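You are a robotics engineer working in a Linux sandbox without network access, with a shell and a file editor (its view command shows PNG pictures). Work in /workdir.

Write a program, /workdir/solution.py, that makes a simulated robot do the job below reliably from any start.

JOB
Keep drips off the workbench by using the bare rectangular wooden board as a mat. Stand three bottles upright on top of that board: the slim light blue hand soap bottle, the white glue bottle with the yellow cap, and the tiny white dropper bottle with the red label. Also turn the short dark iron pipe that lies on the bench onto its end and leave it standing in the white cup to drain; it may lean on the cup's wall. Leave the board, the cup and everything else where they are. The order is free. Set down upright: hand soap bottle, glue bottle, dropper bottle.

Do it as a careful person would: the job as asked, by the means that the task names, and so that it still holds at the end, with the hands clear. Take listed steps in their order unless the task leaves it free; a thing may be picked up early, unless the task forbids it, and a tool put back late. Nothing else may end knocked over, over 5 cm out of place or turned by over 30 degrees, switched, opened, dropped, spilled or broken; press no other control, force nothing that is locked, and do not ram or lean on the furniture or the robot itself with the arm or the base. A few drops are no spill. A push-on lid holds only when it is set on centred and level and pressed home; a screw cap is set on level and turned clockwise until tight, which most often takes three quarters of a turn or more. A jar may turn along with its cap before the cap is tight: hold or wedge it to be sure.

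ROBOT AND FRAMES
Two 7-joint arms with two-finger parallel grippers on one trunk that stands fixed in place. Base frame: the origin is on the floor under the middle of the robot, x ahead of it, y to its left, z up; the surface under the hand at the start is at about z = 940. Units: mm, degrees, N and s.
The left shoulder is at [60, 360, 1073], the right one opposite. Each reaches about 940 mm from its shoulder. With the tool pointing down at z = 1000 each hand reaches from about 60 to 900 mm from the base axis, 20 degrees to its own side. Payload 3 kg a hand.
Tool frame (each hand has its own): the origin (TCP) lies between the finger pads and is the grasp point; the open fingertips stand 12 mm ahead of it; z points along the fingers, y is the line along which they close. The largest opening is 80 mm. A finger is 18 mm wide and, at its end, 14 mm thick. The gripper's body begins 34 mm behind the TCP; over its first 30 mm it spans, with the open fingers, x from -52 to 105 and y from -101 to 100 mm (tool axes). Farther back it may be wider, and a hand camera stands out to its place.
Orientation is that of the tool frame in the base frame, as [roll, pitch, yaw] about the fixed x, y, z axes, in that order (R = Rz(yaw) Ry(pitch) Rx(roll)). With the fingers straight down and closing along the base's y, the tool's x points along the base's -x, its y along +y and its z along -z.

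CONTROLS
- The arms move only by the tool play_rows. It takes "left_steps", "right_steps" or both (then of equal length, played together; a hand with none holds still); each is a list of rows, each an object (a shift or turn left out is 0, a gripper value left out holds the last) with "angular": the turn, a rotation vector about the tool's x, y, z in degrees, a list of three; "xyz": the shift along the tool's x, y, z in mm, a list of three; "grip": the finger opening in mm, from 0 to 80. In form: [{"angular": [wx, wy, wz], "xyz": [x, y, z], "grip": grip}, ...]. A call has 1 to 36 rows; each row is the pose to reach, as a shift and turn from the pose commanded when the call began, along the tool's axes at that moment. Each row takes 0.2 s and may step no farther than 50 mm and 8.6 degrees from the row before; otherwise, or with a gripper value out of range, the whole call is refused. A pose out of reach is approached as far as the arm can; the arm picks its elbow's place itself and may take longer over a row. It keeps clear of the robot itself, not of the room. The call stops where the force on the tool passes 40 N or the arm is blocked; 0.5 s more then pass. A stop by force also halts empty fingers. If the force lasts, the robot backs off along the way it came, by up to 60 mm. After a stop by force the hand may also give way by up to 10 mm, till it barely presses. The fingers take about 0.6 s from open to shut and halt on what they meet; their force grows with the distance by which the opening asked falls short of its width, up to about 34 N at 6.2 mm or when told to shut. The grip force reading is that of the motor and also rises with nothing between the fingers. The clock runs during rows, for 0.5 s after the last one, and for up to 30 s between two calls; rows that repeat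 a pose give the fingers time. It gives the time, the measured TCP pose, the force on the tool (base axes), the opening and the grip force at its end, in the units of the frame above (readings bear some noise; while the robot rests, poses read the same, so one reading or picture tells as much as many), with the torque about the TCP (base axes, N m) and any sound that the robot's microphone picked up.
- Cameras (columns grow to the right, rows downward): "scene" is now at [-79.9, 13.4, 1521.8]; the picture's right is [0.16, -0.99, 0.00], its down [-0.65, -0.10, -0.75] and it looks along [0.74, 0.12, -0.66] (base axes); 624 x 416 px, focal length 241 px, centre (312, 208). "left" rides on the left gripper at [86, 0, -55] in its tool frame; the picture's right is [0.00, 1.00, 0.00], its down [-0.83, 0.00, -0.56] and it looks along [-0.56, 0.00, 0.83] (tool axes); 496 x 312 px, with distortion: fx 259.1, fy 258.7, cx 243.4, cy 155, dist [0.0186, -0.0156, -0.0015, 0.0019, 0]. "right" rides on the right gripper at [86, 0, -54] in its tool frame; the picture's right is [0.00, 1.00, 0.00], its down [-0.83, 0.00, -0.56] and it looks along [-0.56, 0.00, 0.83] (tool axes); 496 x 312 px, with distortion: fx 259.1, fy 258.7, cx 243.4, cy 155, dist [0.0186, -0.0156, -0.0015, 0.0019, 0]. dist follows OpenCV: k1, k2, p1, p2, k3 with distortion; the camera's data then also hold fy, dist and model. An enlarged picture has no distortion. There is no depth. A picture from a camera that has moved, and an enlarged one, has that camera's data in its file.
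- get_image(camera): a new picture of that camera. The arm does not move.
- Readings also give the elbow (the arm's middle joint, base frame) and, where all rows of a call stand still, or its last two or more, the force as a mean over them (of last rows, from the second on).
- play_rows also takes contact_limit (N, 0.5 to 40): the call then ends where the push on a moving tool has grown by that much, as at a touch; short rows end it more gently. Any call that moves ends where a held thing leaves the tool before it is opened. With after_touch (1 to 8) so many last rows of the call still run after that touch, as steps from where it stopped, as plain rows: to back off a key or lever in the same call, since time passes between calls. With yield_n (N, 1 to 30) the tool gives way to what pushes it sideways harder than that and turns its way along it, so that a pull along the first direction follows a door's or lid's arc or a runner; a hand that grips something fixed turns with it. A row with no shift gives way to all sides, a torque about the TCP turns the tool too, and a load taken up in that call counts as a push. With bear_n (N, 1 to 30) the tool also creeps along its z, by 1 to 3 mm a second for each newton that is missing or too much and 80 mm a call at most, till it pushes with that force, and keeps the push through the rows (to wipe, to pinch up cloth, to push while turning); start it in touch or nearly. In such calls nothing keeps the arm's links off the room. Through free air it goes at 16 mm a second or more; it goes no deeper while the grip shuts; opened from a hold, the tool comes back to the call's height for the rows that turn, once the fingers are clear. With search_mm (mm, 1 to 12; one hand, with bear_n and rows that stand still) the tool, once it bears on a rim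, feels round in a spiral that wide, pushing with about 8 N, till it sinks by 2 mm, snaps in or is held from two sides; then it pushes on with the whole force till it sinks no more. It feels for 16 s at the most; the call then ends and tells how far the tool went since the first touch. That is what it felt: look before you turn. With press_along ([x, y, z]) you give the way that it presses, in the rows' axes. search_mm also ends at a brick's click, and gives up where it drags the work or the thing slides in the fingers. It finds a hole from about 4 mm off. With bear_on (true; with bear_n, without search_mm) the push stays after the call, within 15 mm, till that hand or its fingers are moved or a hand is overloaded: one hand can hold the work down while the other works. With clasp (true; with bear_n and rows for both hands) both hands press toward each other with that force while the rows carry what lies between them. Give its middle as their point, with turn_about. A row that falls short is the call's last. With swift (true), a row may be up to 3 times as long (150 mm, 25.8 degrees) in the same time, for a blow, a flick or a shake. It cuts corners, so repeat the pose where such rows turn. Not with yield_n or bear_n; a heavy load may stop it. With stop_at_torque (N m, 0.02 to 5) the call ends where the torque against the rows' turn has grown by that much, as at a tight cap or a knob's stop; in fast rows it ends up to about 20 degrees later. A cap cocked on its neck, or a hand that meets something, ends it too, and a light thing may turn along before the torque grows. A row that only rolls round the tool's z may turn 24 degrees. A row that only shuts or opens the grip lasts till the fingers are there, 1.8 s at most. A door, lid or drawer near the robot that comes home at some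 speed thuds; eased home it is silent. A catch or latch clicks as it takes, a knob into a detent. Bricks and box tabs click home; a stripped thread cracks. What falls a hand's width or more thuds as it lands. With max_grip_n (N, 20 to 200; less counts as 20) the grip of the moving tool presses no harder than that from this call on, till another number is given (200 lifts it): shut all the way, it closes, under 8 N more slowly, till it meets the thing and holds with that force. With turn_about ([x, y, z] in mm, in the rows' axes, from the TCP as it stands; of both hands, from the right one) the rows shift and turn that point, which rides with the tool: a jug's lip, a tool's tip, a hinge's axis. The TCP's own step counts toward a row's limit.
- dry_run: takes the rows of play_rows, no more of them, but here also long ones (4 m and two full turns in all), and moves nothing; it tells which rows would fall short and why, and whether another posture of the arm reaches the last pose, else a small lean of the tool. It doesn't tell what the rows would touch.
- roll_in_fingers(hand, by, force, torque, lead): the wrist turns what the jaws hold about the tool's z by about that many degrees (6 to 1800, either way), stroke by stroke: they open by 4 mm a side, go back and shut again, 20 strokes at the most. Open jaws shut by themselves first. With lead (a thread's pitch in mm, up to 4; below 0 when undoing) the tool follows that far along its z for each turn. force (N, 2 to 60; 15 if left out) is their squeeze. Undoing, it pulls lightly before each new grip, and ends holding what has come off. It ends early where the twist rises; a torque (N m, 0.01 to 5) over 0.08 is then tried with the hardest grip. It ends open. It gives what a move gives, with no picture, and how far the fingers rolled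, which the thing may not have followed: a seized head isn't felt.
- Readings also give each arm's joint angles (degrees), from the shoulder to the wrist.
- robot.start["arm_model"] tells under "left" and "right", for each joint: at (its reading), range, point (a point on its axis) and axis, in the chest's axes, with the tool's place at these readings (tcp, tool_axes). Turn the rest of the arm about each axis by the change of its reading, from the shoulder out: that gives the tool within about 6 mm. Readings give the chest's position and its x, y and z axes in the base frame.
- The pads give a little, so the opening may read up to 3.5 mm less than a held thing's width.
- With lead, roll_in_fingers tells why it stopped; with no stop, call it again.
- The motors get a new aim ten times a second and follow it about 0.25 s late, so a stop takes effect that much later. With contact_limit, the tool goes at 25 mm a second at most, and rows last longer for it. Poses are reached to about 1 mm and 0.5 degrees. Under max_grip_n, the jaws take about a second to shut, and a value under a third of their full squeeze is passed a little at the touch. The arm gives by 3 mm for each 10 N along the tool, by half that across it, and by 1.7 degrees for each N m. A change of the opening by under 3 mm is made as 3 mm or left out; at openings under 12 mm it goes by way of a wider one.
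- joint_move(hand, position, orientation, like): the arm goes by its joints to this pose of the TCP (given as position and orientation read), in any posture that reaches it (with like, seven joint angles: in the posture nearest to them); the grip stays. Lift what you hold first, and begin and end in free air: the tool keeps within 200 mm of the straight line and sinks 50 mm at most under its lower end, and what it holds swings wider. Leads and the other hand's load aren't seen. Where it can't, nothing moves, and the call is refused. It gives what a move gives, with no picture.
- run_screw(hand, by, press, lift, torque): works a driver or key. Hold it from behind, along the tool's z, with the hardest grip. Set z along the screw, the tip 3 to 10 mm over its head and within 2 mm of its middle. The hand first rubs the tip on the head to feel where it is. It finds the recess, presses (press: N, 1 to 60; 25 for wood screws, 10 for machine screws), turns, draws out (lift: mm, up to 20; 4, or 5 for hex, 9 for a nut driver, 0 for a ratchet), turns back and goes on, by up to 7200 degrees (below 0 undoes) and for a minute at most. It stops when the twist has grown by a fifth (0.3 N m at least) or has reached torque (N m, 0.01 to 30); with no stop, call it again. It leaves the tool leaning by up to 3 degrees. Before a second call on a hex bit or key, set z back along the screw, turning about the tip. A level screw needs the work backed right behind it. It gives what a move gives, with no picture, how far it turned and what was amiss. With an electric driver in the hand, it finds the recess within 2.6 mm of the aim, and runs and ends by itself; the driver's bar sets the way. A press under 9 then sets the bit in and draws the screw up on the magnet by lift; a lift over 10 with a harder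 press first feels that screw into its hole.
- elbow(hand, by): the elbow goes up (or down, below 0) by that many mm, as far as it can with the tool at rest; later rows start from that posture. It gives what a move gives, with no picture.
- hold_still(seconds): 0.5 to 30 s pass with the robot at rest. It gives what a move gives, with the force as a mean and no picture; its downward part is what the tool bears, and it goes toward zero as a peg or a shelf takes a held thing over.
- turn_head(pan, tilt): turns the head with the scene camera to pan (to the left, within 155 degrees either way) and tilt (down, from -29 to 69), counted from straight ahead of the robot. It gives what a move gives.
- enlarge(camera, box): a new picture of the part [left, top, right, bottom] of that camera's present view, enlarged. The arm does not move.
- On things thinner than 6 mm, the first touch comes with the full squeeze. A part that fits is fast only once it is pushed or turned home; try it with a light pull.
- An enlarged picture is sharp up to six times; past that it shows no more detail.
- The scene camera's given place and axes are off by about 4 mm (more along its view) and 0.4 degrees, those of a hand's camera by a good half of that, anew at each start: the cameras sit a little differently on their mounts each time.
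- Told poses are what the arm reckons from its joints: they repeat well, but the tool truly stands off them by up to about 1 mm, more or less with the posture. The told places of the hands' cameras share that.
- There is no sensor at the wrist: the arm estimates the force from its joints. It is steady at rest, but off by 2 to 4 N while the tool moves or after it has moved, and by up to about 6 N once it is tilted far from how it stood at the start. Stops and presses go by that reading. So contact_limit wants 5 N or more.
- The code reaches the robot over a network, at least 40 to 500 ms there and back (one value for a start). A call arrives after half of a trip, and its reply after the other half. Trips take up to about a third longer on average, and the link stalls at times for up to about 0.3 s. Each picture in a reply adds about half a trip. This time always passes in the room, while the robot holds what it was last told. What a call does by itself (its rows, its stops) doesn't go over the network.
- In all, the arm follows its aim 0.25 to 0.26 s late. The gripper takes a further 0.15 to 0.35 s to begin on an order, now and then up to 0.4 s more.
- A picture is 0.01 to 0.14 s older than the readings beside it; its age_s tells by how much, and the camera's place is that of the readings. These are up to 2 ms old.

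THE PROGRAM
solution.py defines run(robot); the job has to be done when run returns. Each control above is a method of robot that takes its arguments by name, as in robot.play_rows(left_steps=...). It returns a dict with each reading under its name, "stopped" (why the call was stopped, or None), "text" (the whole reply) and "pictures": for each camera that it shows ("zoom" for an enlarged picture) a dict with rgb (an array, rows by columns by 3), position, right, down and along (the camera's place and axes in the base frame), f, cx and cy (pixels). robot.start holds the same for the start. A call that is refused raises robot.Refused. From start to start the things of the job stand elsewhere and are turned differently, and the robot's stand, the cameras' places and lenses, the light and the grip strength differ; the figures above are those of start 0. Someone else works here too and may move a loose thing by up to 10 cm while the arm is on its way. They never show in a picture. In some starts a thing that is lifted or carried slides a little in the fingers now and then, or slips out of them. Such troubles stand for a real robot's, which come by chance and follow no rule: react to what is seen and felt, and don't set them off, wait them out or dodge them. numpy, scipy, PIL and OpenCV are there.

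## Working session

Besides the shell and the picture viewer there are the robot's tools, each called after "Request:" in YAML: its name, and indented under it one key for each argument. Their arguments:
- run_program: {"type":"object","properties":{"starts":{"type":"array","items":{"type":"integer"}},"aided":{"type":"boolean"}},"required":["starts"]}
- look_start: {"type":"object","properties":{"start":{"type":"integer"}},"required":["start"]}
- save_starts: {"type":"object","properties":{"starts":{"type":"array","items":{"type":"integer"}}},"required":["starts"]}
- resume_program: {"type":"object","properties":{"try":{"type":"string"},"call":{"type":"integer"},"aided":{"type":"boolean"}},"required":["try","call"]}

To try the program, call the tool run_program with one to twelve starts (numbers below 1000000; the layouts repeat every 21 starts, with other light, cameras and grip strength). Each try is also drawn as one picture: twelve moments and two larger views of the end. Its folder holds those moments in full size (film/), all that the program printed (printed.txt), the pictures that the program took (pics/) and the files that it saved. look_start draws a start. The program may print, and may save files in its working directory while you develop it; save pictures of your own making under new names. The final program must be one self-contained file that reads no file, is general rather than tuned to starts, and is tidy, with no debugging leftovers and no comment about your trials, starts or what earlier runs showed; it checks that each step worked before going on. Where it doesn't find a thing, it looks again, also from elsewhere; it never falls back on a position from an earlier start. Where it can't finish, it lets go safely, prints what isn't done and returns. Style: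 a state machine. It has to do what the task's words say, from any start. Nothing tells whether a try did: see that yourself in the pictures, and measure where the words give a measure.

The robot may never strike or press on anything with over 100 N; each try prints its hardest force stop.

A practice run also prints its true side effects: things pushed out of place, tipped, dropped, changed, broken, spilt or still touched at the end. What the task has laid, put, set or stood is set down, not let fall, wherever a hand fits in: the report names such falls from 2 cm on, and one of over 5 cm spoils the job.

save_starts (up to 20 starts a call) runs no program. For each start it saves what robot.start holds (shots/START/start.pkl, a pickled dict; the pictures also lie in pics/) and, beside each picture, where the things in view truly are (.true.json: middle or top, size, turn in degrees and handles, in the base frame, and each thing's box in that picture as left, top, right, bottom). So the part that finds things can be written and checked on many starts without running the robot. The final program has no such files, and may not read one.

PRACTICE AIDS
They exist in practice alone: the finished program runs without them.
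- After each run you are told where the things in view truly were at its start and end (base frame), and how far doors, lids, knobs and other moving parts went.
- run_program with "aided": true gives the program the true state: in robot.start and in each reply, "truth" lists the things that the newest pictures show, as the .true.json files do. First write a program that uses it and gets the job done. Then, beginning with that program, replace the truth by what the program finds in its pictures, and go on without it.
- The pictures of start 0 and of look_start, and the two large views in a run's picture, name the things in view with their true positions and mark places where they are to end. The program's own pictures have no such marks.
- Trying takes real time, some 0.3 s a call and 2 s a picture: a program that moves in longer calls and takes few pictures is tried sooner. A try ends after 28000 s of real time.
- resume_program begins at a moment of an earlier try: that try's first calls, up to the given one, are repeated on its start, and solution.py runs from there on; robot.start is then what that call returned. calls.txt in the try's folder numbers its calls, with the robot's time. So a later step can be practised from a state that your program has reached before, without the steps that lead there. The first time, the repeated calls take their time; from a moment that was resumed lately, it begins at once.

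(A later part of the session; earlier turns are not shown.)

```bash
cd /workdir; grep -A28 "PLAN iron cup" runs/013_start55/log.txt | grep -v "^[a-z]" | tail -14 | cut -c1-130; echo; grep -A22 "PLAN iron end l .419" runs/013_start33/log.txt | tail -17| cut -c1-130; echo;  grep -B3 "SETBACK take" runs/013_start25/log.txt | cut -c1-130
```

```text
  474 804.9 r 2 [ 630.3  160.8 1014.6   -0.3   10.1] w 26.0 F [3.5, 0.2, 0.3] gap [25.]  
  475 806.7 r 5 [ 630.3  160.9 1048.6   -0.3   10.1] w 26.0 F [1.3, 0.0, -0.8] gap [25.]  
     in hand: off [ 2.2  0.1 -0.8] tilt 90 
  477 808.2 r 2 [ 630.3  160.8 1048.9   -0.3   10.1] w 26.0 F [1.5, -0.2, -0.7] gap [25.]  
     in hand: off [ 2.1  0.2 -1.5] tilt 90 
  479 809.8 r 2 [ 629.8  160.9 1048.6    0.1    9.7] w 26.0 F [2.8, 0.6, 0.3] gap [25.]  
     in hand: off [ 1.4  0.1 -1.7] tilt 90 
  481 818.0 r 36 [ 715.9 -202.3 1129.4    0.2   10.3] w 0.0 F [2.9, 1.5, 0.5] gap [25.] stopped in row 36 (right hand): the held t
   SETBACK carry stopped in row 36 (right hand): the held thing left the tool; the commanded pose is now th
  483 820.8 r 6 [ 715.7 -202.3 1309.6    0.2   10.2] w 0.0 F [0.6, 1.2, 0.0] gap [25.]  
  484 825.8 r 21 [ 475.  -429.8 1309.6    0.     5.2] w 0.0 F [2.7, 1.7, 2.6] gap [25.]  
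  485 826.9 r 2 [ 475.2 -429.7 1310.3    0.     5.1] w 0.0 F [2.7, 1.5, 2.4] gap [25.]  
  486 828.7 r 2 [ 475.2 -429.7 1310.3    0.     5.1] w 79.9 F [2.7, 1.5, 2.4] gap [25.]  
   SEEN front 559 board e5 hand e1 glue e2 drop e0 iron MISS cup e3

align 446
  448 707.5 l 2 [ 408.4  205.4 1025.2   29.1   10. ] w 49.0 F [0.9, -0.4, -0.8] gap [25.]  
take 448
  449 711.4 l 16 [419.2 211.1 955.3  29.5  10.1] w 49.0 F [-0.9, -1.5, -1.6] gap [25.]  
  450 713.4 l 2 [419.4 211.4 955.3  29.5  10.1] w 0.0 F [-0.6, -2.7, -2.6] gap [25.]  
   SETBACK take the iron pipe is not in the fingers
recover 450
  451 715.1 l 2 [419.4 211.4 955.3  29.5  10.1] w 49.3 F [-0.6, -2.7, -2.7] gap [25.]  
withdraw 451
  452 717.0 l 6 [ 408.1  205.6 1025.3   29.1   10.1] w 49.3 F [0.4, -1.5, -1.3] gap [25.]  
  453 720.0 l 8 [ 408.3  206.5 1305.7   29.1    9.8] w 49.3 F [-0.2, 0.0, -2.1] gap [25.]  
  454 724.9 l 21 [ 350.3  430.3 1309.8    0.1    5.2] w 49.3 F [-0.5, -0.2, -0.6] gap [25.]  
  455 726.2 l 2 [ 350.4  430.1 1309.7    0.1    4.8] w 49.3 F [-0.6, -1.3, -1.2] gap [25.]  
  456 727.7 l 2 [ 350.4  430.1 1309.7   -0.4    4.8] w 80.0 F [-0.1, -1.2, -1.6] gap [25.]  
survey 456
   SEEN front 252 board e1 hand e1 glue e2 drop e1 iron e1L cup e1
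choose 493

  413 669.2 l 2 [ 887.7  398.5 1150.4  -30.1   50.1] w 38.6 F [0.9, -0.9, -0.6] gap [25.]  
take 413
  414 672.2 l 15 [ 916.7  382.7 1124.6  -30.    50.1] w 38.9 F [2.1, -0.2, 3.4] gap [25.] stopped in row 11 (left hand): the force
   SETBACK take stopped in row 11 (left hand): the force on the tool changed by as much as was asked; the 
--
  469 762.8 l 2 [ 887.8  400.3 1149.7  -30.    49.9] w 38.4 F [1.2, -0.7, -0.6] gap [25.]  
take 469
  470 765.8 l 16 [ 917.8  382.8 1124.4  -29.9   50.1] w 38.6 F [2.6, 0.2, 2.2] gap [25.] stopped in row 12 (left hand): the force 
   SETBACK take stopped in row 12 (left hand): the force on the tool changed by as much as was asked; the 
```

View /workdir/runs/013_start55/film.png

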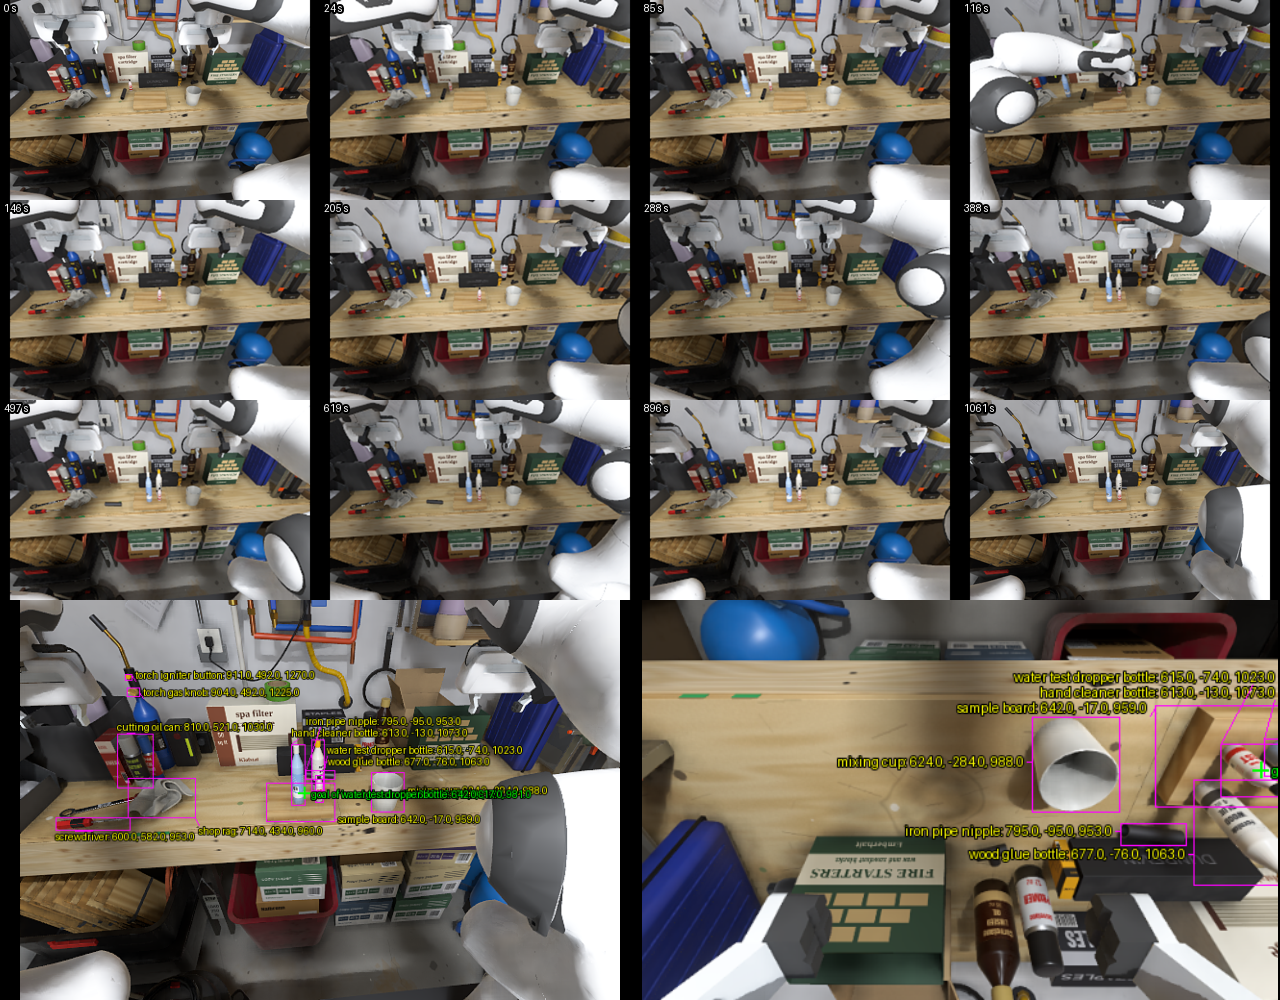

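```bash
cd /workdir; ls; ls src dev runs; wc -l src/*.py
```

```text
cache
dev
pics
runs
shots
solution.py
src
start0
dev:
base.py
brief.py
build.sh
caltest.py
colstat.py
crops.py
data.py
ed.py
edge.py
findsum.py
findtest.py
fuse0.py
geo.py
looktest.py
m1.png
m2.png
maps.py
mont.py
offline.py
par.sh
plantest.py
pool.py
poolstat.py
spy.py
stereo0.py
summ.py
survey_only.py
sv.py
t1.py
t2.py
t3.py
t4.py
t5.py
t6.py
t7.py
world.py

runs:
003_start0
004_start0
005_start0
005_start1
005_start12
005_start4
006_start0
007_start0
007_start1
007_start10
007_start2
007_start3
007_start4
007_start5
007_start6
007_start7
007_start8
007_start9
008_start11
008_start12
008_start13
008_start14
008_start15
008_start16
008_start17
008_start18
008_start19
008_start20
009_start12
009_start17
009_start18
009_start2
009_start20
010_start0
010_start4
011_start22
011_start25
011_start33
011_start34
012_start33
013_start25
013_start33
013_start38
013_start55

src:
a_core.py
b_stereo.py
c_find.py
d_plan.py
e_rig.py
f_job.py
  297 src/a_core.py
  205 src/b_stereo.py
  260 src/c_find.py
  365 src/d_plan.py
   99 src/e_rig.py
  267 src/f_job.py
 1493 total
```

```bash
cd /workdir; cat src/a_core.py src/b_stereo.py
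```

```text
"""Stands three bottles on the wooden board and the iron pipe in the cup.

Units are mm, degrees and N, in the robot's base frame. A tool pose is the
vector (x, y, z, yaw, tilt): the jaws always close along a level line, and
tilt turns the fingers about that line, away from the hand camera.
"""
import contextlib
import copy
import functools
import itertools
from dataclasses import dataclass, field

import cv2
import numpy as np
from scipy import ndimage
from scipy.spatial.transform import Rotation

BENCH_Z = 940.0
UP = np.array([0.0, 0.0, 1.0])
HANDS = ("left", "right")
SIDE = {"left": 1, "right": -1}
OTHER = {"left": "right", "right": "left"}


# ------------------------------------------------------------------ geometry

def unit(v):
    return v / np.maximum(np.linalg.norm(v, axis=-1, keepdims=True), 1e-9)


def heading(yaw):
    a = np.radians(yaw)
    return np.stack([np.cos(a), np.sin(a), np.zeros_like(a)], -1)


def azimuth(v):
    return np.degrees(np.arctan2(v[..., 1], v[..., 0]))


def grid(*axes):
    """All combinations of the values, one a row."""
    return np.stack(np.meshgrid(*axes, indexing="ij"), -1).reshape(-1, len(axes)).astype(float)


def tool_axes(poses):
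    ahead = heading(poses[..., 3])
    tilt = np.radians(poses[..., 4:5])
    x = -ahead * np.cos(tilt) - UP * np.sin(tilt)
    z = ahead * np.sin(tilt) - UP * np.cos(tilt)
    return np.stack([x, np.cross(z, x), z], -1)


def to_base(poses, points):
    return poses[..., None, :3] + points @ np.swapaxes(tool_axes(poses), -1, -2)


def shifted(poses, by):
    out = np.array(poses, float)
    out[..., :3] += by
    return out


def backed(poses, distance):
    """The poses drawn back along the fingers."""
    return shifted(poses, -distance * tool_axes(poses)[..., 2])


def sampled(path, step, turn):
    """Poses along the path, at most step mm and turn degrees apart."""
    out = [path[0]]
    for a, b in zip(path, path[1:]):
        d = b - a
        n = int(np.ceil(max(np.linalg.norm(d[:3]) / step, np.linalg.norm(d[3:]) / turn, 1)))
        out += [a + d * k / n for k in range(1, n + 1)]
    return np.array(out)


def box_points(x, y, z, step=12.0):
    """Points on the faces of a box given by its three ranges."""
    ranges = np.sort(np.array([x, y, z], float))
    points = grid(*[np.linspace(lo, hi, int(np.ceil((hi - lo) / step)) + 1) for lo, hi in ranges])
    return points[((points == ranges[:, 0]) | (points == ranges[:, 1])).any(1)]


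# -------------------------------------------------------------------- things

@dataclass(frozen=True)
class Shape:
    """A body of revolution: its radius and its colours from the foot up."""
    name: str
    heights: tuple
    radii: tuple
    bands: tuple
    hollow: bool = False

    @property
    def length(self):
        return self.heights[-1]

    @property
    def radius(self):
        return max(self.radii)

    @property
    def shares(self):
        """How much each band counts in telling the shape."""
        roots = np.sqrt([high - low for low, high, _ in self.bands])
        return roots / roots.sum()

    def radius_at(self, height):
        return np.interp(height, self.heights, self.radii)


SOAP = Shape("hand soap bottle", (0, 130, 169, 170, 190), (17, 17, 6.3, 7.5, 7.5),
             ((0, 24, "blue"), (24, 43, "white"), (43, 169, "blue"), (169, 190, "white")))
GLUE = Shape("glue bottle", (0, 112, 149, 150, 170), (18, 18, 6.5, 8.3, 8.3),
             ((0, 20, "white"), (20, 37, "grey"), (37, 150, "white"), (150, 170, "yellow")))
DROPPER = Shape("dropper bottle", (0, 60, 79, 80, 90), (12, 12, 4.5, 5.3, 5.3),
                ((0, 10, "white"), (10, 19, "red"), (19, 80, "white"), (80, 90, "black")))
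PIPE = Shape("iron pipe", (0, 100), (12.6, 12.6), ((0, 50, "black"), (50, 100, "black")))
CUP = Shape("cup", (0, 95), (37, 45), ((0, 48, "white"), (48, 95, "white")), hollow=True)
BOTTLES = (DROPPER, GLUE, SOAP)
CUP_FLOOR = 4.0


@dataclass
class Thing:
    """A shape at a place: the middle of its foot and the way to its top."""
    shape: Shape
    foot: np.ndarray
    axis: np.ndarray = field(default_factory=UP.copy)

    @property
    def upright(self):
        return self.axis[2] > 0.9

    @property
    def middle(self):
        return self.at(self.shape.length / 2)

    def at(self, height):
        return self.foot + np.multiply.outer(height, self.axis)

    def reversed(self):
        return Thing(self.shape, self.at(self.shape.length), -self.axis)

    def turned(self, degrees):
        """The thing turned about the vertical through its middle."""
        axis = Rotation.from_euler("z", degrees, degrees=True).apply(self.axis)
        return Thing(self.shape, self.middle - axis * self.shape.length / 2, axis)

    def in_tool(self, pose):
        axes = tool_axes(pose)
        return Thing(self.shape, (self.foot - pose[:3]) @ axes, self.axis @ axes)

    def in_base(self, pose):
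        axes = tool_axes(pose)
        return Thing(self.shape, pose[:3] + axes @ self.foot, axes @ self.axis)

    def points(self, below=0.0):
        """Points on the surface, with the foot drawn out by below."""
        a = unit(np.cross(self.axis, [0.6, 0.8, 0.1]))
        ring = heading(np.arange(0, 360, 45.0))[:, :2] @ np.array([a, np.cross(self.axis, a)])
        heights = np.linspace(-below, self.shape.length, int(self.shape.length / 12) + 2)
        radii = self.shape.radius_at(heights)
        return (self.at(heights)[:, None] + radii[:, None, None] * ring).reshape(-1, 3)

    def distance(self, points):
        offset = points - self.foot
        height = offset @ self.axis
        radial = np.sqrt(np.maximum(np.einsum("...i,...i", offset, offset) - height ** 2, 0))
        sideways = radial - self.shape.radius_at(height)
        if self.shape.hollow:
            sideways = np.abs(sideways + 1) - 1
        endways = np.maximum(-height, height - self.shape.length)
        return np.hypot(np.maximum(sideways, 0), np.maximum(endways, 0))


@dataclass
class Board:
    centre: np.ndarray
    yaw: float
    HALF = np.array([100.0, 70.0])
    TOP = BENCH_Z + 38.0

    @property
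    def axes(self):
        return heading(np.array([self.yaw, self.yaw + 90.0]))[:, :2]

    @property
    def middle(self):
        return np.append(self.centre, self.TOP)

    def on_top(self, local):
        xy = self.centre + local @ self.axes
        return np.concatenate([xy, np.full(xy.shape[:-1] + (1,), self.TOP)], -1)

    def inset(self, points):
        """How far the points lie within the outline, seen from above."""
        return (self.HALF - np.abs((points[..., :2] - self.centre) @ self.axes.T)).min(-1)

    def distance(self, points):
        return np.hypot(np.maximum(-self.inset(points), 0), np.maximum(points[..., 2] - self.TOP, 0))


# ------------------------------------------------------------ the robot's body

HAND_BOXES = (
    ((-20, 20), (-102, 102), (-110, -34)),
    ((-52, -30), (-17, 17), (-82, -45)),
    ((74, 107), (-15, 15), (-82, -49)),
    ((28, 74), (-8, 8), (-94, -72)),
    ((-20, 20), (-104, 88), (-145, -110)),
)
HAND_POINTS = np.concatenate([box_points(*box, step=14.0) for box in HAND_BOXES])


# A finger from its tip back: z, half its width, and its inner and outer faces from the pad.
FINGER = ((12, 9, 0, 13), (3, 9, 0, 14), (-6, 9, 0, 14), (-14, 10, 11, 20), (-23, 11, 16, 26), (-34, 11, 12, 26))


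def finger_points(opening, side):
    return np.array([(x, side * (opening / 2 + y), z) for z, half, inner, outer in FINGER
                     for x in (-half, 0, half) for y in (inner, outer)], float)


def hand_points(opening):
    return np.concatenate([HAND_POINTS, finger_points(opening, 1), finger_points(opening, -1)])


def turn_matrices(axis, degrees):
    k = np.cross(np.eye(3), axis)
    a = np.radians(degrees)[:, None, None]
    return np.eye(3) + np.sin(a) * k + (1 - np.cos(a)) * (k @ k)


class ArmModel:
    """Kinematics of one arm: how easy a pose is, and where the links then are."""

    def __init__(self, hand, start):
        model = start["arm_model"][hand]
        chest = np.array(start["chest position"], float)
        self.side = SIDE[hand]
        self.rest = np.array(model["at"], float)
        self.limits = np.array(model["range"], float)
        self.points = np.array(model["point"], float) + chest
        self.axes = unit(np.array(model["axis"], float))
        self.tcp = np.array(model["tcp"], float) + chest
        self.tool = np.array(model["tool_axes"], float).T
        self.shoulder = self.points[0]

    def forward(self, joints):
        rotation = np.tile(np.eye(3), (len(joints), 1, 1))
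        shift = np.zeros((len(joints), 3))
        points, axes = [], []
        for point, axis, change in zip(self.points, self.axes, (joints - self.rest).T):
            points.append(rotation @ point + shift)
            axes.append(rotation @ axis)
            rotation = rotation @ turn_matrices(axis, change)
            shift = points[-1] - rotation @ point
        return rotation @ self.tcp + shift, rotation @ self.tool, np.stack(points, 1), np.stack(axes, 1)

    def solve(self, poses):
        """Joint angles near the resting posture, and what they miss the poses by."""
        goal_axes = tool_axes(poses)
        swing = azimuth(poses[:, :3] - self.shoulder) - azimuth(self.tcp - self.shoulder)
        joints = np.tile(self.rest, (len(poses), 1))
        joints[:, 0] += swing * self.axes[0, 2]
        joints[:, 6] += (poses[:, 3] - swing) * self.axes[6, 2]
        for _ in range(30):
            tcp, axes, joint_points, joint_axes = self.forward(joints)
            turn = Rotation.from_matrix(goal_axes @ np.swapaxes(axes, 1, 2)).as_rotvec()
            error = np.concatenate([(poses[:, :3] - tcp) / 300, turn], 1)
            jacobian = np.concatenate([np.cross(joint_axes, tcp[:, None] - joint_points) / 300, joint_axes], 2)
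            normal = np.swapaxes(jacobian, 1, 2) @ jacobian + 0.002 * np.eye(6)
            step = np.degrees((jacobian @ np.linalg.solve(normal, error[..., None]))[..., 0])
            step /= np.maximum(np.abs(step).max(1, keepdims=True) / 15, 1)
            joints = np.clip(joints + step, self.limits[:, 0], self.limits[:, 1])
        return joints, 300 * np.linalg.norm(error, axis=1)

    def strain(self, joints, miss):
        """A cost that grows toward the joints' limits and the stretched arm."""
        spare = np.minimum(joints - self.limits[:, 0], self.limits[:, 1] - joints)
        cost = 6 * (np.maximum(1 - spare / 20, 0) ** 2).sum(1) + 6 * np.maximum((55 - joints[:, 3]) / 25, 0) ** 2
        cost += ((joints[:, [2, 4]] / 90) ** 2).sum(1)
        return np.where((miss < 1.5) & (joints[:, 3] > 33), cost, np.inf)

    def links(self, joints):
        """Balls (centres, radii) that cover the arm from the shoulder to the flange."""
        tcp, axes, points, _ = self.forward(joints)
        elbow, wrist = points[:, 3], points[:, 4]
        balls = [(tcp - back * axes[..., 2], radius) for back, radius in ((135, 48), (175, 50), (215, 55), (250, 48))]
        balls += [(wrist + share * (elbow - wrist), 72) for share in np.linspace(0, 1, 6)]
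        balls += [(elbow + share * (self.shoulder - elbow), 75) for share in (0.33, 0.67)]
        return np.stack([centre for centre, _ in balls], 1), np.array([radius for _, radius in balls], float)


# ------------------------------------------------------- pictures and heights

CELL = 4.0
LEVELS = 75


class View:
    """An undistorted picture with its camera's place, and where the robot hides the scene."""

    def __init__(self, camera, picture):
        self.camera = camera
        self.rgb = picture["rgb"]
        self.size = self.rgb.shape[1::-1]
        self.lens = np.array([[picture["f"], 0, picture["cx"] - 0.5],
                              [0, picture.get("fy", picture["f"]), picture["cy"] - 0.5], [0, 0, 1]])
        if picture.get("dist") is not None:
            maps = cv2.initUndistortRectifyMap(self.lens, np.array(picture["dist"], float), None, self.lens, self.size, cv2.CV_32FC1)
            self.rgb = cv2.remap(self.rgb, *maps, cv2.INTER_CUBIC, borderMode=cv2.BORDER_REPLICATE)
        self.told = np.array([picture[key] for key in ("position", "right", "down", "along")], float)
        self.mount(np.zeros(6))
        self.open = np.ones(self.rgb.shape[:2], np.uint8)
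        self.surface = np.zeros(self.open.shape, np.float32)
        self.tones, self.colours = None, {}

    def mount(self, error):
        """Corrects the camera's told place by a shift and a turn in its own axes."""
        self.place = self.told[0] + error[:3] @ self.told[1:]
        self.matrix = self.lens @ Rotation.from_rotvec(error[3:], degrees=True).as_matrix() @ self.told[1:]

    def sample(self, images, points):
        """What the images hold at a table of points, channel upon channel; zero outside them."""
        pixels = self.project(points)[0].astype(np.float32)
        return np.dstack([cv2.remap(image, pixels, None, cv2.INTER_LINEAR) for image in images])

    def project(self, points):
        """Pixels and depths of the points."""
        q = (points - self.place) @ self.matrix.T
        return q[..., :2] / np.maximum(q[..., 2:], 1.0), q[..., 2]

    def level(self, z):
        """The homography from (x, y) at height z into the picture."""
        return self.matrix @ np.array([[1, 0, -self.place[0]], [0, 1, -self.place[1]], [0, 0, z - self.place[2]]])

    def outline(self, points, pad):
        """The mask of the points' hull, grown by pad pixels."""
        mask = np.zeros_like(self.open)
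        pixels, depth = self.project(points)
        if (depth > 10).sum() > 2:
            hull = cv2.convexHull(np.rint(pixels[depth > 10]).astype(np.int32))
            cv2.fillConvexPoly(mask, hull, 1)
            cv2.polylines(mask, [hull], True, 1, 2 * pad + 1)
        return mask > 0

    def hide(self, points, pad=5):
        self.open[self.outline(points, pad)] = 0


def match_features(view):
    """Texture, lightness and hue as bytes; hidden pixels are zero."""
    rgb = cv2.GaussianBlur(view.rgb.astype(np.float32), (0, 0), 0.7) + 10
    light = np.log(rgb.mean(-1))
    detail = light - cv2.GaussianBlur(light, (0, 0), 2.5)
    detail /= np.sqrt(cv2.GaussianBlur(detail ** 2, (0, 0), 3) + 0.015 ** 2)
    red, green, blue = np.moveaxis(cv2.GaussianBlur(np.log(rgb), (0, 0), 0.7), -1, 0)
    light -= np.median(light[view.open > 0])
    features = np.clip(128 + np.dstack([22 * detail, 50 * light, 200 * (red - green), 160 * (green - blue)]), 30, 255)
    return features.astype(np.uint8) * view.open[..., None]


def mounting_error(views, front):
    """The error of one camera's mount that makes its views of the bench's grain agree best."""
    middle = np.mean([view.place[1] for view in views])
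    points = grid(front + np.arange(60, 420, 3.0), middle + np.arange(-330, 330, 3.0), [BENCH_Z]).reshape(120, 220, 3)
    textures = [match_features(view)[..., 0].astype(np.float32) for view in views]
    seen = np.array([view.sample([cv2.erode(view.open, np.ones((19, 19)), borderValue=0)], points)[..., 0] for view in views])
    count = np.maximum(seen.sum(0), 1)
    usual = np.array([2.5, 2.5, 2.5, 0.25, 0.25, 0.25])

    def differences(error, images):
        for view in views:
            view.mount(error * usual)
        samples = np.array([view.sample([image], points)[..., 0] for view, image in zip(views, images)])
        return (samples - (samples * seen).sum(0) / count) * seen

    error = np.zeros(6)
    for blur in np.repeat([1.6, 1.0, 0.6], 5):
        images = [cv2.GaussianBlur(texture, (0, 0), blur) for texture in textures]
        residual = differences(error, images)
        spread = cv2.blur((residual ** 2).sum(0) / np.maximum(count - 1, 1), (7, 7))
        flat = (count >= 4) & (spread < np.median(spread[count >= 4]))
        slopes = np.array([(differences(error + step, images) - differences(error - step, images))[:, flat].ravel() / 0.4
                           for step in 0.2 * np.eye(6)])
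        prior = 20 * spread[flat].mean()
        error -= np.linalg.solve(slopes @ slopes.T + prior * np.eye(6), slopes @ residual[:, flat].ravel() + prior * error)
    return error * usual


def smoothed_costs(costs, light, step=10, jump=90):
    """Semi-global matching along rows and columns; jumps are cheap at edges."""
    total = np.zeros(costs.shape, np.int16)
    for order in ((0, 1, 2), (1, 0, 2)):
        lines, shades = np.ascontiguousarray(costs.transpose(order)), light.transpose(order[:2])
        summed = np.zeros(lines.shape, np.int16)
        for way in (1, -1):
            previous, shade = np.zeros(lines.shape[1:], np.int16), shades[::way][0]
            for i in range(len(lines))[::way]:
                penalty = (2 * step + jump / (1 + np.abs(shades[i] - shade) / 2.5)).astype(np.int16)
                best, beside = np.minimum(previous, penalty[:, None]), previous + step
                np.minimum(best[:, 1:], beside[:, :-1], out=best[:, 1:])
                np.minimum(best[:, :-1], beside[:, 1:], out=best[:, :-1])
                best += lines[i]
                summed[i] += best
                previous, shade = best - best.min(1, keepdims=True), shades[i]
        total += summed.transpose(order)
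    return total


def sweep(view, neighbours, features):
    """The height of the surface seen at each pixel, or zero where no match is found."""
    low, high = 1 / (view.place[2] - BENCH_Z + 20), 1 / (view.place[2] - BENCH_Z - 280)
    heights = view.place[2] - 1 / (low + (high - low) * np.linspace(0, 1, 96) ** 1.5)
    own = features[view]
    cap, channels = np.full_like(own, 25), np.ones((1, 4), np.float32)
    costs = []
    for z in heights:
        best = second = np.full_like(view.open, 45)
        for other in neighbours:
            warp = other.level(z) @ np.linalg.inv(view.level(z))
            seen = cv2.warpPerspective(features[other], warp, view.size, flags=cv2.INTER_LINEAR | cv2.WARP_INVERSE_MAP)
            cost = cv2.transform(cv2.min(cv2.absdiff(seen, own), cap), channels)
            cost[seen[..., 0] < 25] = 45
            cost = cv2.blur(cost, (3, 3))
            best, second = cv2.min(best, cost), cv2.min(second, cv2.max(best, cost))
        costs.append(cv2.addWeighted(best, 0.5, second, 0.5, 0) * view.open)
    costs = np.ascontiguousarray(np.moveaxis(np.array(costs), 0, -1))
    total = smoothed_costs(costs, own[..., 1].astype(np.float32))
    index = total.argmin(-1).clip(1, len(heights) - 2)[..., None]
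    below, at, above = (np.take_along_axis(total, index + k, -1)[..., 0].astype(np.float32) for k in (-1, 0, 1))
    exact = index[..., 0] + np.clip((below - above) / (2 * np.maximum(below + above - 2 * at, 1)), -1, 1)
    matched = cv2.blur(np.take_along_axis(costs, index, -1)[..., 0], (5, 5)) <= 32
    return (np.interp(exact, np.arange(len(heights)), heights) * matched * view.open).astype(np.float32)


def measure_surfaces(views):
    """Gives each view of one camera its surface heights, levelled on the bench."""
    features = {view: match_features(view) for view in views}
    for view in views:
        nearest = sorted(views, key=lambda other: np.linalg.norm(other.place - view.place))
        view.surface = sweep(view, nearest[1:5], features)
    error = np.median(np.concatenate([v.surface[np.abs(v.surface - BENCH_Z) < 10] for v in views])) - BENCH_Z
    for view in views:
        view.surface[view.surface > 0] -= error


@dataclass
class HeightMap:
    origin: np.ndarray
    heights: np.ndarray

    def cells(self, points):
        index = np.rint((points[..., :2] - self.origin) / CELL).astype(int)
        index = np.clip(index, 0, np.array(self.heights.shape) - 1)
        return index[..., 0], index[..., 1]

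    def places(self):
        return self.origin + CELL * np.moveaxis(np.indices(self.heights.shape), 0, -1)

    def sample(self, view, image, z):
        """What the image shows of each cell at height z."""
        to_xy = np.array([[0, CELL, self.origin[0]], [CELL, 0, self.origin[1]], [0, 0, 1]])
        return cv2.warpPerspective(image, view.level(z) @ to_xy, self.heights.shape[::-1],
                                   flags=cv2.INTER_NEAREST | cv2.WARP_INVERSE_MAP)

    def fuse(self, views, leave_out=()):
        """Sets each column to the height that best parts the votes for solid and for empty."""
        votes = np.zeros((LEVELS + 1,) + self.heights.shape, np.float32)
        for view in views:
            surface = view.surface.copy()
            for thing in leave_out:
                surface[view.outline(thing.points(), 7)] = 0
            for level in range(LEVELS):
                z = BENCH_Z + CELL * (level + 0.5)
                seen = self.sample(view, surface, z)
                votes[level + 1] += np.select([seen == 0, seen < z - 2, seen < z + 14], [0, -1, 1], 0.08)
        self.heights = (BENCH_Z + CELL * np.cumsum(votes, 0).argmax(0)).astype(np.float32)

    def front_edge(self, views):
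        """The x from which on several views saw the bare bench."""
        bare = sum(np.abs(self.sample(view, view.surface, BENCH_Z) - BENCH_Z) < 6 for view in views) >= 3
        share = ndimage.minimum_filter1d(bare[:, np.abs(self.places()[0, :, 1]) < 300].mean(1), 5, origin=-2)
        return self.origin[0] + CELL * np.argmax(share > 0.5)


def rough_front(view):
    """Where the band of bare wood begins, seen by the head camera."""
    xs, ys = np.arange(0, 1100, 5.0), np.arange(-300, 300, 5.0)
    pixels, _ = view.project(grid(xs, ys, [BENCH_Z]).reshape(len(xs), len(ys), 3))
    rgb = cv2.remap(cv2.GaussianBlur(view.rgb, (0, 0), 1), pixels.astype(np.float32), None, cv2.INTER_LINEAR) + 4.0
    warm, yellow = np.log(rgb[..., 0] / rgb[..., 1]), np.log(rgb[..., 1] / rgb[..., 2])
    wood = (warm > 0) & (warm < 0.42) & (yellow > 0.12) & (yellow < 0.75) & (rgb.max(-1) > 50)
    summed = np.r_[0, np.cumsum(wood.mean(1))]
    i = np.arange(20, len(xs) - 30)
    return xs[i[np.argmax((summed[i + 30] - summed[i]) / 30 - (summed[i] - summed[i - 20]) / 20)]]
```

```bash
cd /workdir; cat src/c_find.py
```

```text
# ------------------------------------------------------------- finding things

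# Tones are the logarithms of lightness, of red over green and of green over blue.
WOOD_TONE = np.array([0.0, 0.11, 0.26], np.float32)
TONE_BLUR = np.array([0.3, 0.05, 0.08], np.float32)
COLOURS = {
    "white": ((-0.45, -0.06, -0.10), (9, 0.16, 0.17)),
    "grey": ((-9, -0.06, -0.10), (-0.15, 0.14, 0.19)),
    "black": ((-9, -0.08, -0.14), (-0.25, 0.15, 0.20)),
    "blue": ((-0.6, -0.32, -0.40), (9, -0.01, -0.02)),
    "red": ((-1.0, 0.19, -0.15), (9, 9, 0.25)),
    "yellow": ((-0.6, 0.02, 0.60), (9, 0.35, 9)),
}


def tones(view):
    rgb = cv2.GaussianBlur(view.rgb.astype(np.float32), (0, 0), 0.6) + 10
    return np.log(np.dstack([rgb.mean(-1), rgb[..., 0] / rgb[..., 1], rgb[..., 1] / rgb[..., 2]]))


def colour_cast(views):
    """How one camera tints the bench's wood."""
    return np.median(np.concatenate([tones(v)[np.abs(v.surface - BENCH_Z) < 5] for v in views]), 0) - WOOD_TONE


def sort_colours(view, cast):
    """Gives the view a map for each colour, with the light measured on the wood nearby."""
    tone = tones(view) - cast
    wood = np.float32((np.abs(tone - WOOD_TONE)[..., 1:] < TONE_BLUR[1:] * 1.4).all(-1) & (view.open > 0))
    light = np.percentile(tone[wood > 0, 0], 60) if wood.mean() > 0.02 else 0
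    near, count = (cv2.GaussianBlur(image, (0, 0), 14) for image in (tone[..., 0] * wood, wood))
    view.tones = tone / TONE_BLUR
    tone[..., 0] -= (near + 0.05 * light) / (count + 0.05)
    for name, (low, high) in COLOURS.items():
        within = (np.minimum(tone - np.float32(low), np.float32(high) - tone) / TONE_BLUR).min(-1)
        view.colours[name] = np.dstack([np.clip(within + 0.5, 0, 1), view.open, view.surface])


@functools.cache
def probes(shape, gap):
    """For each band, rows of points: well inside the outline, just inside it and just outside it.

    Their coordinates are: along the axis, toward the camera, sideways, and toward the rim in the outline.
    """
    bands = []
    for low, high, colour in shape.bands:
        points = []
        for height, side in grid(np.linspace(low, high, max(4, int((high - low) / 14)))[1:-1], (-1, 1)):
            radius = shape.radius_at(height)
            across = (radius / 4, max(radius - gap, radius / 3), radius + gap)
            points.append([(height, np.sqrt(max(radius ** 2 - x ** 2, 0)), side * x, 0) for x in across])
        for end, way in ((0, -1), (shape.length, 1)):
            for cos, sin, _ in heading(np.array([-55.0, -20, 20, 55])) if end in (low, high) else ():
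                outs = 0.7 * gap * np.array([-1.3, -1, 1])
                points.append([(end + way * out, 0, radius * sin, -way * radius * cos)
                               for out, radius in zip(outs, shape.radius_at(end) + outs)])
        bands.append((colour, np.array(points, np.float32).swapaxes(0, 1)))
    return bands


def evidence(shape, feet, axes, views, gap):
    """For each band and place: how like the shape it looks, how much was seen, and how solid the stereo found it.

    A band must have its colour, end at an edge and not go on beyond it.
    """
    bands = probes(shape, gap)
    sums = np.zeros((len(bands), 6, len(feet)))
    for view in views:
        sight = unit(view.place - feet - axes * shape.length / 2)
        side = np.cross(axes, sight)
        front = np.cross(unit(side), axes)
        basis = np.stack([axes, front, unit(side), front * np.sign((axes * sight).sum(1, keepdims=True))], 1)
        for total, (colour, local) in zip(sums, bands):
            points = feet[:, None] + local.reshape(-1, 4) @ basis
            samples = view.sample((view.colours[colour], view.tones), points)
            shown, seen, surface, *tone = samples.T.reshape(6, 3, -1, len(feet))
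            ahead = surface - points[..., 2].T.reshape(surface.shape)
            weight = ((seen > 0.99) & (ahead < 25)).all(0) * np.linalg.norm(side, axis=1)
            contrast = np.minimum(np.sqrt(sum((part[1] - part[2]) ** 2 for part in tone)) / 2, 1)
            parts = (1, shown[:2].mean(0), contrast, shown[2], surface[0] > 0, np.abs(ahead[0]) < 10)
            total += [(part * weight).mean(0) for part in parts]
    seen, inside, edge, beyond, measured, solid = sums.swapaxes(0, 1)
    prior = 0.03 * len(views)
    inside, edge, beyond = ((part + prior * usual) / (seen + prior) for part, usual in ((inside, 0.4), (edge, 0.45), (beyond, 0.2)))
    return (0.02 + inside) * (0.02 + edge) * (1 - 0.9 * beyond) ** 2, seen, (solid + prior / 2) / (measured + prior)


def likeness(shape, feet, axes, views, gap):
    """From 0 to 1, how well a survey shows all of the shape at each of the places."""
    looks, _, solid = evidence(shape, feet, axes, views, gap)
    return np.exp(shape.shares @ np.log(looks)) * np.sqrt(shape.shares @ solid)


def placed(shape, middles, yaws, lying):
    """Feet and axes of the shape with these middles."""
    axes = heading(yaws) if lying else np.tile(UP, (len(middles), 1))
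    return middles - axes * shape.length / 2, axes


def refined(thing, views, reach):
    """The likeness and the thing at its best fit within reach of where it is thought to be."""
    shape, lying = thing.shape, not thing.upright
    best = np.r_[thing.middle, azimuth(thing.axis)]
    steps = np.linspace(-1, 1, 5)
    for gap, span in ((4.0, reach), (2.5, reach / 3), (2.0, reach / 8)):
        trials = best + span * grid(steps, steps, [0], steps if lying else [0])
        best = trials[likeness(shape, *placed(shape, trials[:, :3], trials[:, 3], lying), views, gap).argmax()]
    feet, axes = placed(shape, best[None, :3], best[None, 3], lying)
    return likeness(shape, feet, axes, views, 4.0)[0], Thing(shape, feet[0], axes[0])


def sightings(shape, lying, views, relief, front, board):
    """The few places within reach where the bench looks most like the shape, each with its likeness."""
    xy = relief.places()
    ground = np.where(board.inset(xy) > 0, Board.TOP, BENCH_Z)
    extent = 2 * shape.radius if lying else shape.length
    rise = (ndimage.maximum_filter(relief.heights, int(2.5 * shape.radius / CELL)) - ground) / extent
    possible = (rise > 0.2) & (relief.heights < ground + extent + 30) & (np.indices(ground.shape).sum(0) % 2 == 0)
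    possible &= (xy[..., 0] > front) & (xy[..., 0] < front + 460) & (np.abs(xy[..., 1]) < 620)
    colour = max(shape.bands, key=lambda band: band[1] - band[0])[2]
    votes = np.zeros((3,) + ground.shape)
    for view, z in itertools.product(views, (BENCH_Z, Board.TOP)):
        votes += np.moveaxis(relief.sample(view, view.colours[colour], z + extent / 2), -1, 0) * (ground == z)
    middles = np.dstack([xy, ground + extent / 2])[possible & (votes[1] > 1) & (shape.hollow | (votes[0] > 0.2 * votes[1]))]
    if not len(middles):
        return []
    yaws = np.arange(0, 180 if shape is PIPE else 360, 15.0) if lying else np.zeros(1)
    scores = np.array([likeness(shape, *placed(shape, middles, np.full(len(middles), yaw), lying), views[::1 + lying], 5.0)
                       for yaw in yaws])
    found = []
    for _ in range(3):
        turn, index = np.unravel_index(scores.argmax(), scores.shape)
        feet, axes = placed(shape, middles[[index]], yaws[[turn]], lying)
        found.append(refined(Thing(shape, feet[0], axes[0]), views, 6))
        scores[:, np.linalg.norm(middles - middles[index], axis=1) < 40] = -1
    return found


def holds_pipe(cup, views):
    """Whether something in the cup's mouth is as dark as the pipe's bore from all sides."""
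    mouth = grid(np.arange(-36, 37, 3), np.arange(-36, 37, 3), (92, 98, 103))
    mouth = cup.foot + mouth[np.hypot(mouth[:, 0], mouth[:, 1]) < 36]
    rim = cup.at(CUP.length) + CUP.radius * heading(np.arange(0, 360, 5.0))
    shades = []
    for view in views:
        _, seen, surface, light = view.sample((view.colours["black"], view.tones), np.concatenate([rim, mouth])[None])[0, :, :4].T
        if (seen > 0.99).all() and np.percentile(surface, 90) < BENCH_Z + 130:
            shades.append(TONE_BLUR[0] * (light[len(rim):] - np.percentile(light[:len(rim)], 75)))
    return bool(shades) and np.mean(shades, 0).min() < -1.75


def close_fits(thing, view, across, trials, gap):
    """How well one view bears the thing out after each trial: a shift across the view, one along it and a turn."""
    shape = thing.shape
    middles = thing.middle + trials[:, :2] @ np.array([across, np.cross(across, UP)])
    feet, axes = placed(shape, middles, azimuth(thing.axis) + trials[:, 2], not thing.upright)
    looks, seen, _ = evidence(shape, feet, axes, [view], gap)
    return shape.shares @ (looks * seen) / (shape.shares @ seen + 0.02)


def seen_close(thing, view, across):
    """The thing as one close view shows it, corrected only across the view; None if it has been moved."""
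    trials = grid(np.arange(-75, 76, 3), np.arange(-75, 76, 3), [0])
    fits = close_fits(thing, view, across, trials, 3.5)
    nearby = fits * (np.abs(trials) <= (9, 9, 0)).all(1)
    if nearby.max() < max(0.25, 0.62 * fits.max()):
        return None
    trials = trials[nearby.argmax()] + grid(np.arange(-3, 3.1, 0.5), (-2, 0, 2), [0] if thing.upright else np.arange(-6, 7, 1.5))
    shift, _, turn = trials[close_fits(thing, view, across, trials, 1.8).argmax()]
    return Thing(thing.shape, thing.foot + shift * across, thing.axis).turned(turn)


def cup_seen_close(cup, view):
    """The cup where one close view shows its white rim; None if it has been moved."""
    shifts = grid(np.arange(-30, 31), np.arange(-30, 31), [0])
    far_side = heading(azimuth(cup.foot - view.place) + np.arange(-120, 121, 6.0))
    inner, outer = (view.sample((view.colours["white"], view.tones), cup.at(CUP.length) + shifts[:, None] + radius * far_side)
                    for radius in (CUP.radius - 1.5, CUP.radius + 2))
    seen = (inner[..., 1] > 0.99) & (outer[..., 1] > 0.99)
    edge = inner[..., 0] * np.clip((inner - outer)[..., 3:] @ np.array([1, -0.5, -1]) / 2, 0, 1)
    fits = (edge * seen).sum(1) / np.maximum(seen.sum(1), 20)
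    shift = shifts[fits.argmax()]
    return Thing(CUP, cup.foot + shift) if fits.max() > 0.4 and np.linalg.norm(shift) < 12 else None


def find_board(relief):
    """The rectangle at the board's height with lower ground round it, or None."""
    top = np.clip(1.5 - np.abs(relief.heights - Board.TOP) / 6, 0, 1)
    low = np.clip((Board.TOP - 4 - relief.heights) / 12, 0, 1)
    around = CELL * (np.moveaxis(np.indices((71, 71)), 0, -1) - 35)
    best, found = 0.35, None
    for yaw in np.arange(0, 180, 1.5):
        inset = Board(np.zeros(2), yaw).inset(around)
        inside, outside = inset > 0, (inset <= 0) & (inset > -16)
        fit = cv2.filter2D(top, -1, inside / inside.sum()) ** 2 * cv2.filter2D(low, -1, outside / outside.sum())
        if fit.max() > best:
            best, found = fit.max(), Board(relief.places().reshape(-1, 2)[fit.argmax()], yaw)
    return found


def with_hidden_parts(heights):
    """Tall things are seen only in part: bridges their gaps and adds their backs and tops."""
    high = ndimage.grey_closing(np.where(heights > BENCH_Z + 200, heights, BENCH_Z), (3, 19))
    level = (high > BENCH_Z) & (ndimage.morphological_gradient(high, (1, 5)) < 14)
    flat_tops = ndimage.maximum_filter(np.where(ndimage.binary_opening(level, np.ones((2, 30))), high, BENCH_Z), 21)
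    spires = ndimage.binary_opening(heights > np.maximum(flat_tops + 14, BENCH_Z + 200), np.ones((3, 3)))
    heights = np.maximum(heights, high)
    fronts = np.where(heights > BENCH_Z + 130, ndimage.grey_opening(heights, (3, 9)), BENCH_Z)
    fall = 0.3 * CELL * np.arange(len(heights))[:, None]
    heights = np.maximum(heights, np.maximum.accumulate(fronts + fall) - fall)
    return np.where(ndimage.maximum_filter(spires, 7), BENCH_Z + 600, heights)


def clutter_map(relief, views, front, board, things):
    """The heights of all that is no part of the job."""
    clutter = HeightMap(relief.origin, relief.heights)
    clutter.fuse(views, leave_out=things)
    xy, heights = clutter.places(), clutter.heights
    heights[xy[..., 0] < front + 10] = BENCH_Z
    heights[(board.inset(xy) > -12) & (heights < Board.TOP + 14)] = BENCH_Z
    for thing in things:
        for height in np.linspace(0, thing.shape.length, 12):
            heights[np.linalg.norm(xy - thing.at(height)[:2], axis=-1) < thing.shape.radius + 4] = BENCH_Z
    clutter.heights = with_hidden_parts(ndimage.grey_opening(heights, (2, 2)))
    return clutter


def find_things(views, relief, front, board, expected):
    """The job's things by their shapes; a sighting counts for more where the thing is expected."""
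    things = {}
    for shape in (CUP, SOAP, GLUE, DROPPER, PIPE):
        found = [sighting for lying in (False, True)[:2 - shape.hollow]
                 for sighting in sightings(shape, lying, views, relief, front, board)]
        if shape in expected:
            score, thing = refined(expected[shape], views, 9)
            found.append((1.3 * score, thing))
        found = [(score / (0.42 if shape is PIPE else 0.2 if thing.upright else 0.31), thing) for score, thing in found
                 if all(other.distance(thing.middle) > 8 and not encloses(other, thing) for other in things.values())]
        if shape is PIPE and CUP in things and holds_pipe(things[CUP], views):
            found.append((1.2, Thing(PIPE, things[CUP].at(CUP_FLOOR))))
        score, thing = max(found, key=lambda sighting: sighting[0], default=(0, None))
        if score > 1:
            things[shape] = thing
    return things


def encloses(cup, thing):
    return cup.shape is CUP and np.linalg.norm((thing.middle - cup.foot)[:2]) < CUP.radius


def read_bench(views, near, expected):
    """The world as a survey shows it, or None without the board."""
    relief = HeightMap(np.array([near, -700.0]), np.zeros((170, 350), np.float32))
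    relief.fuse(views)
    front, board = relief.front_edge(views), find_board(relief)
    if board is None:
        return None
    things = find_things(views, relief, front, board, expected)
    return World(clutter_map(relief, views, front, board, things.values()), front, board, things)
```

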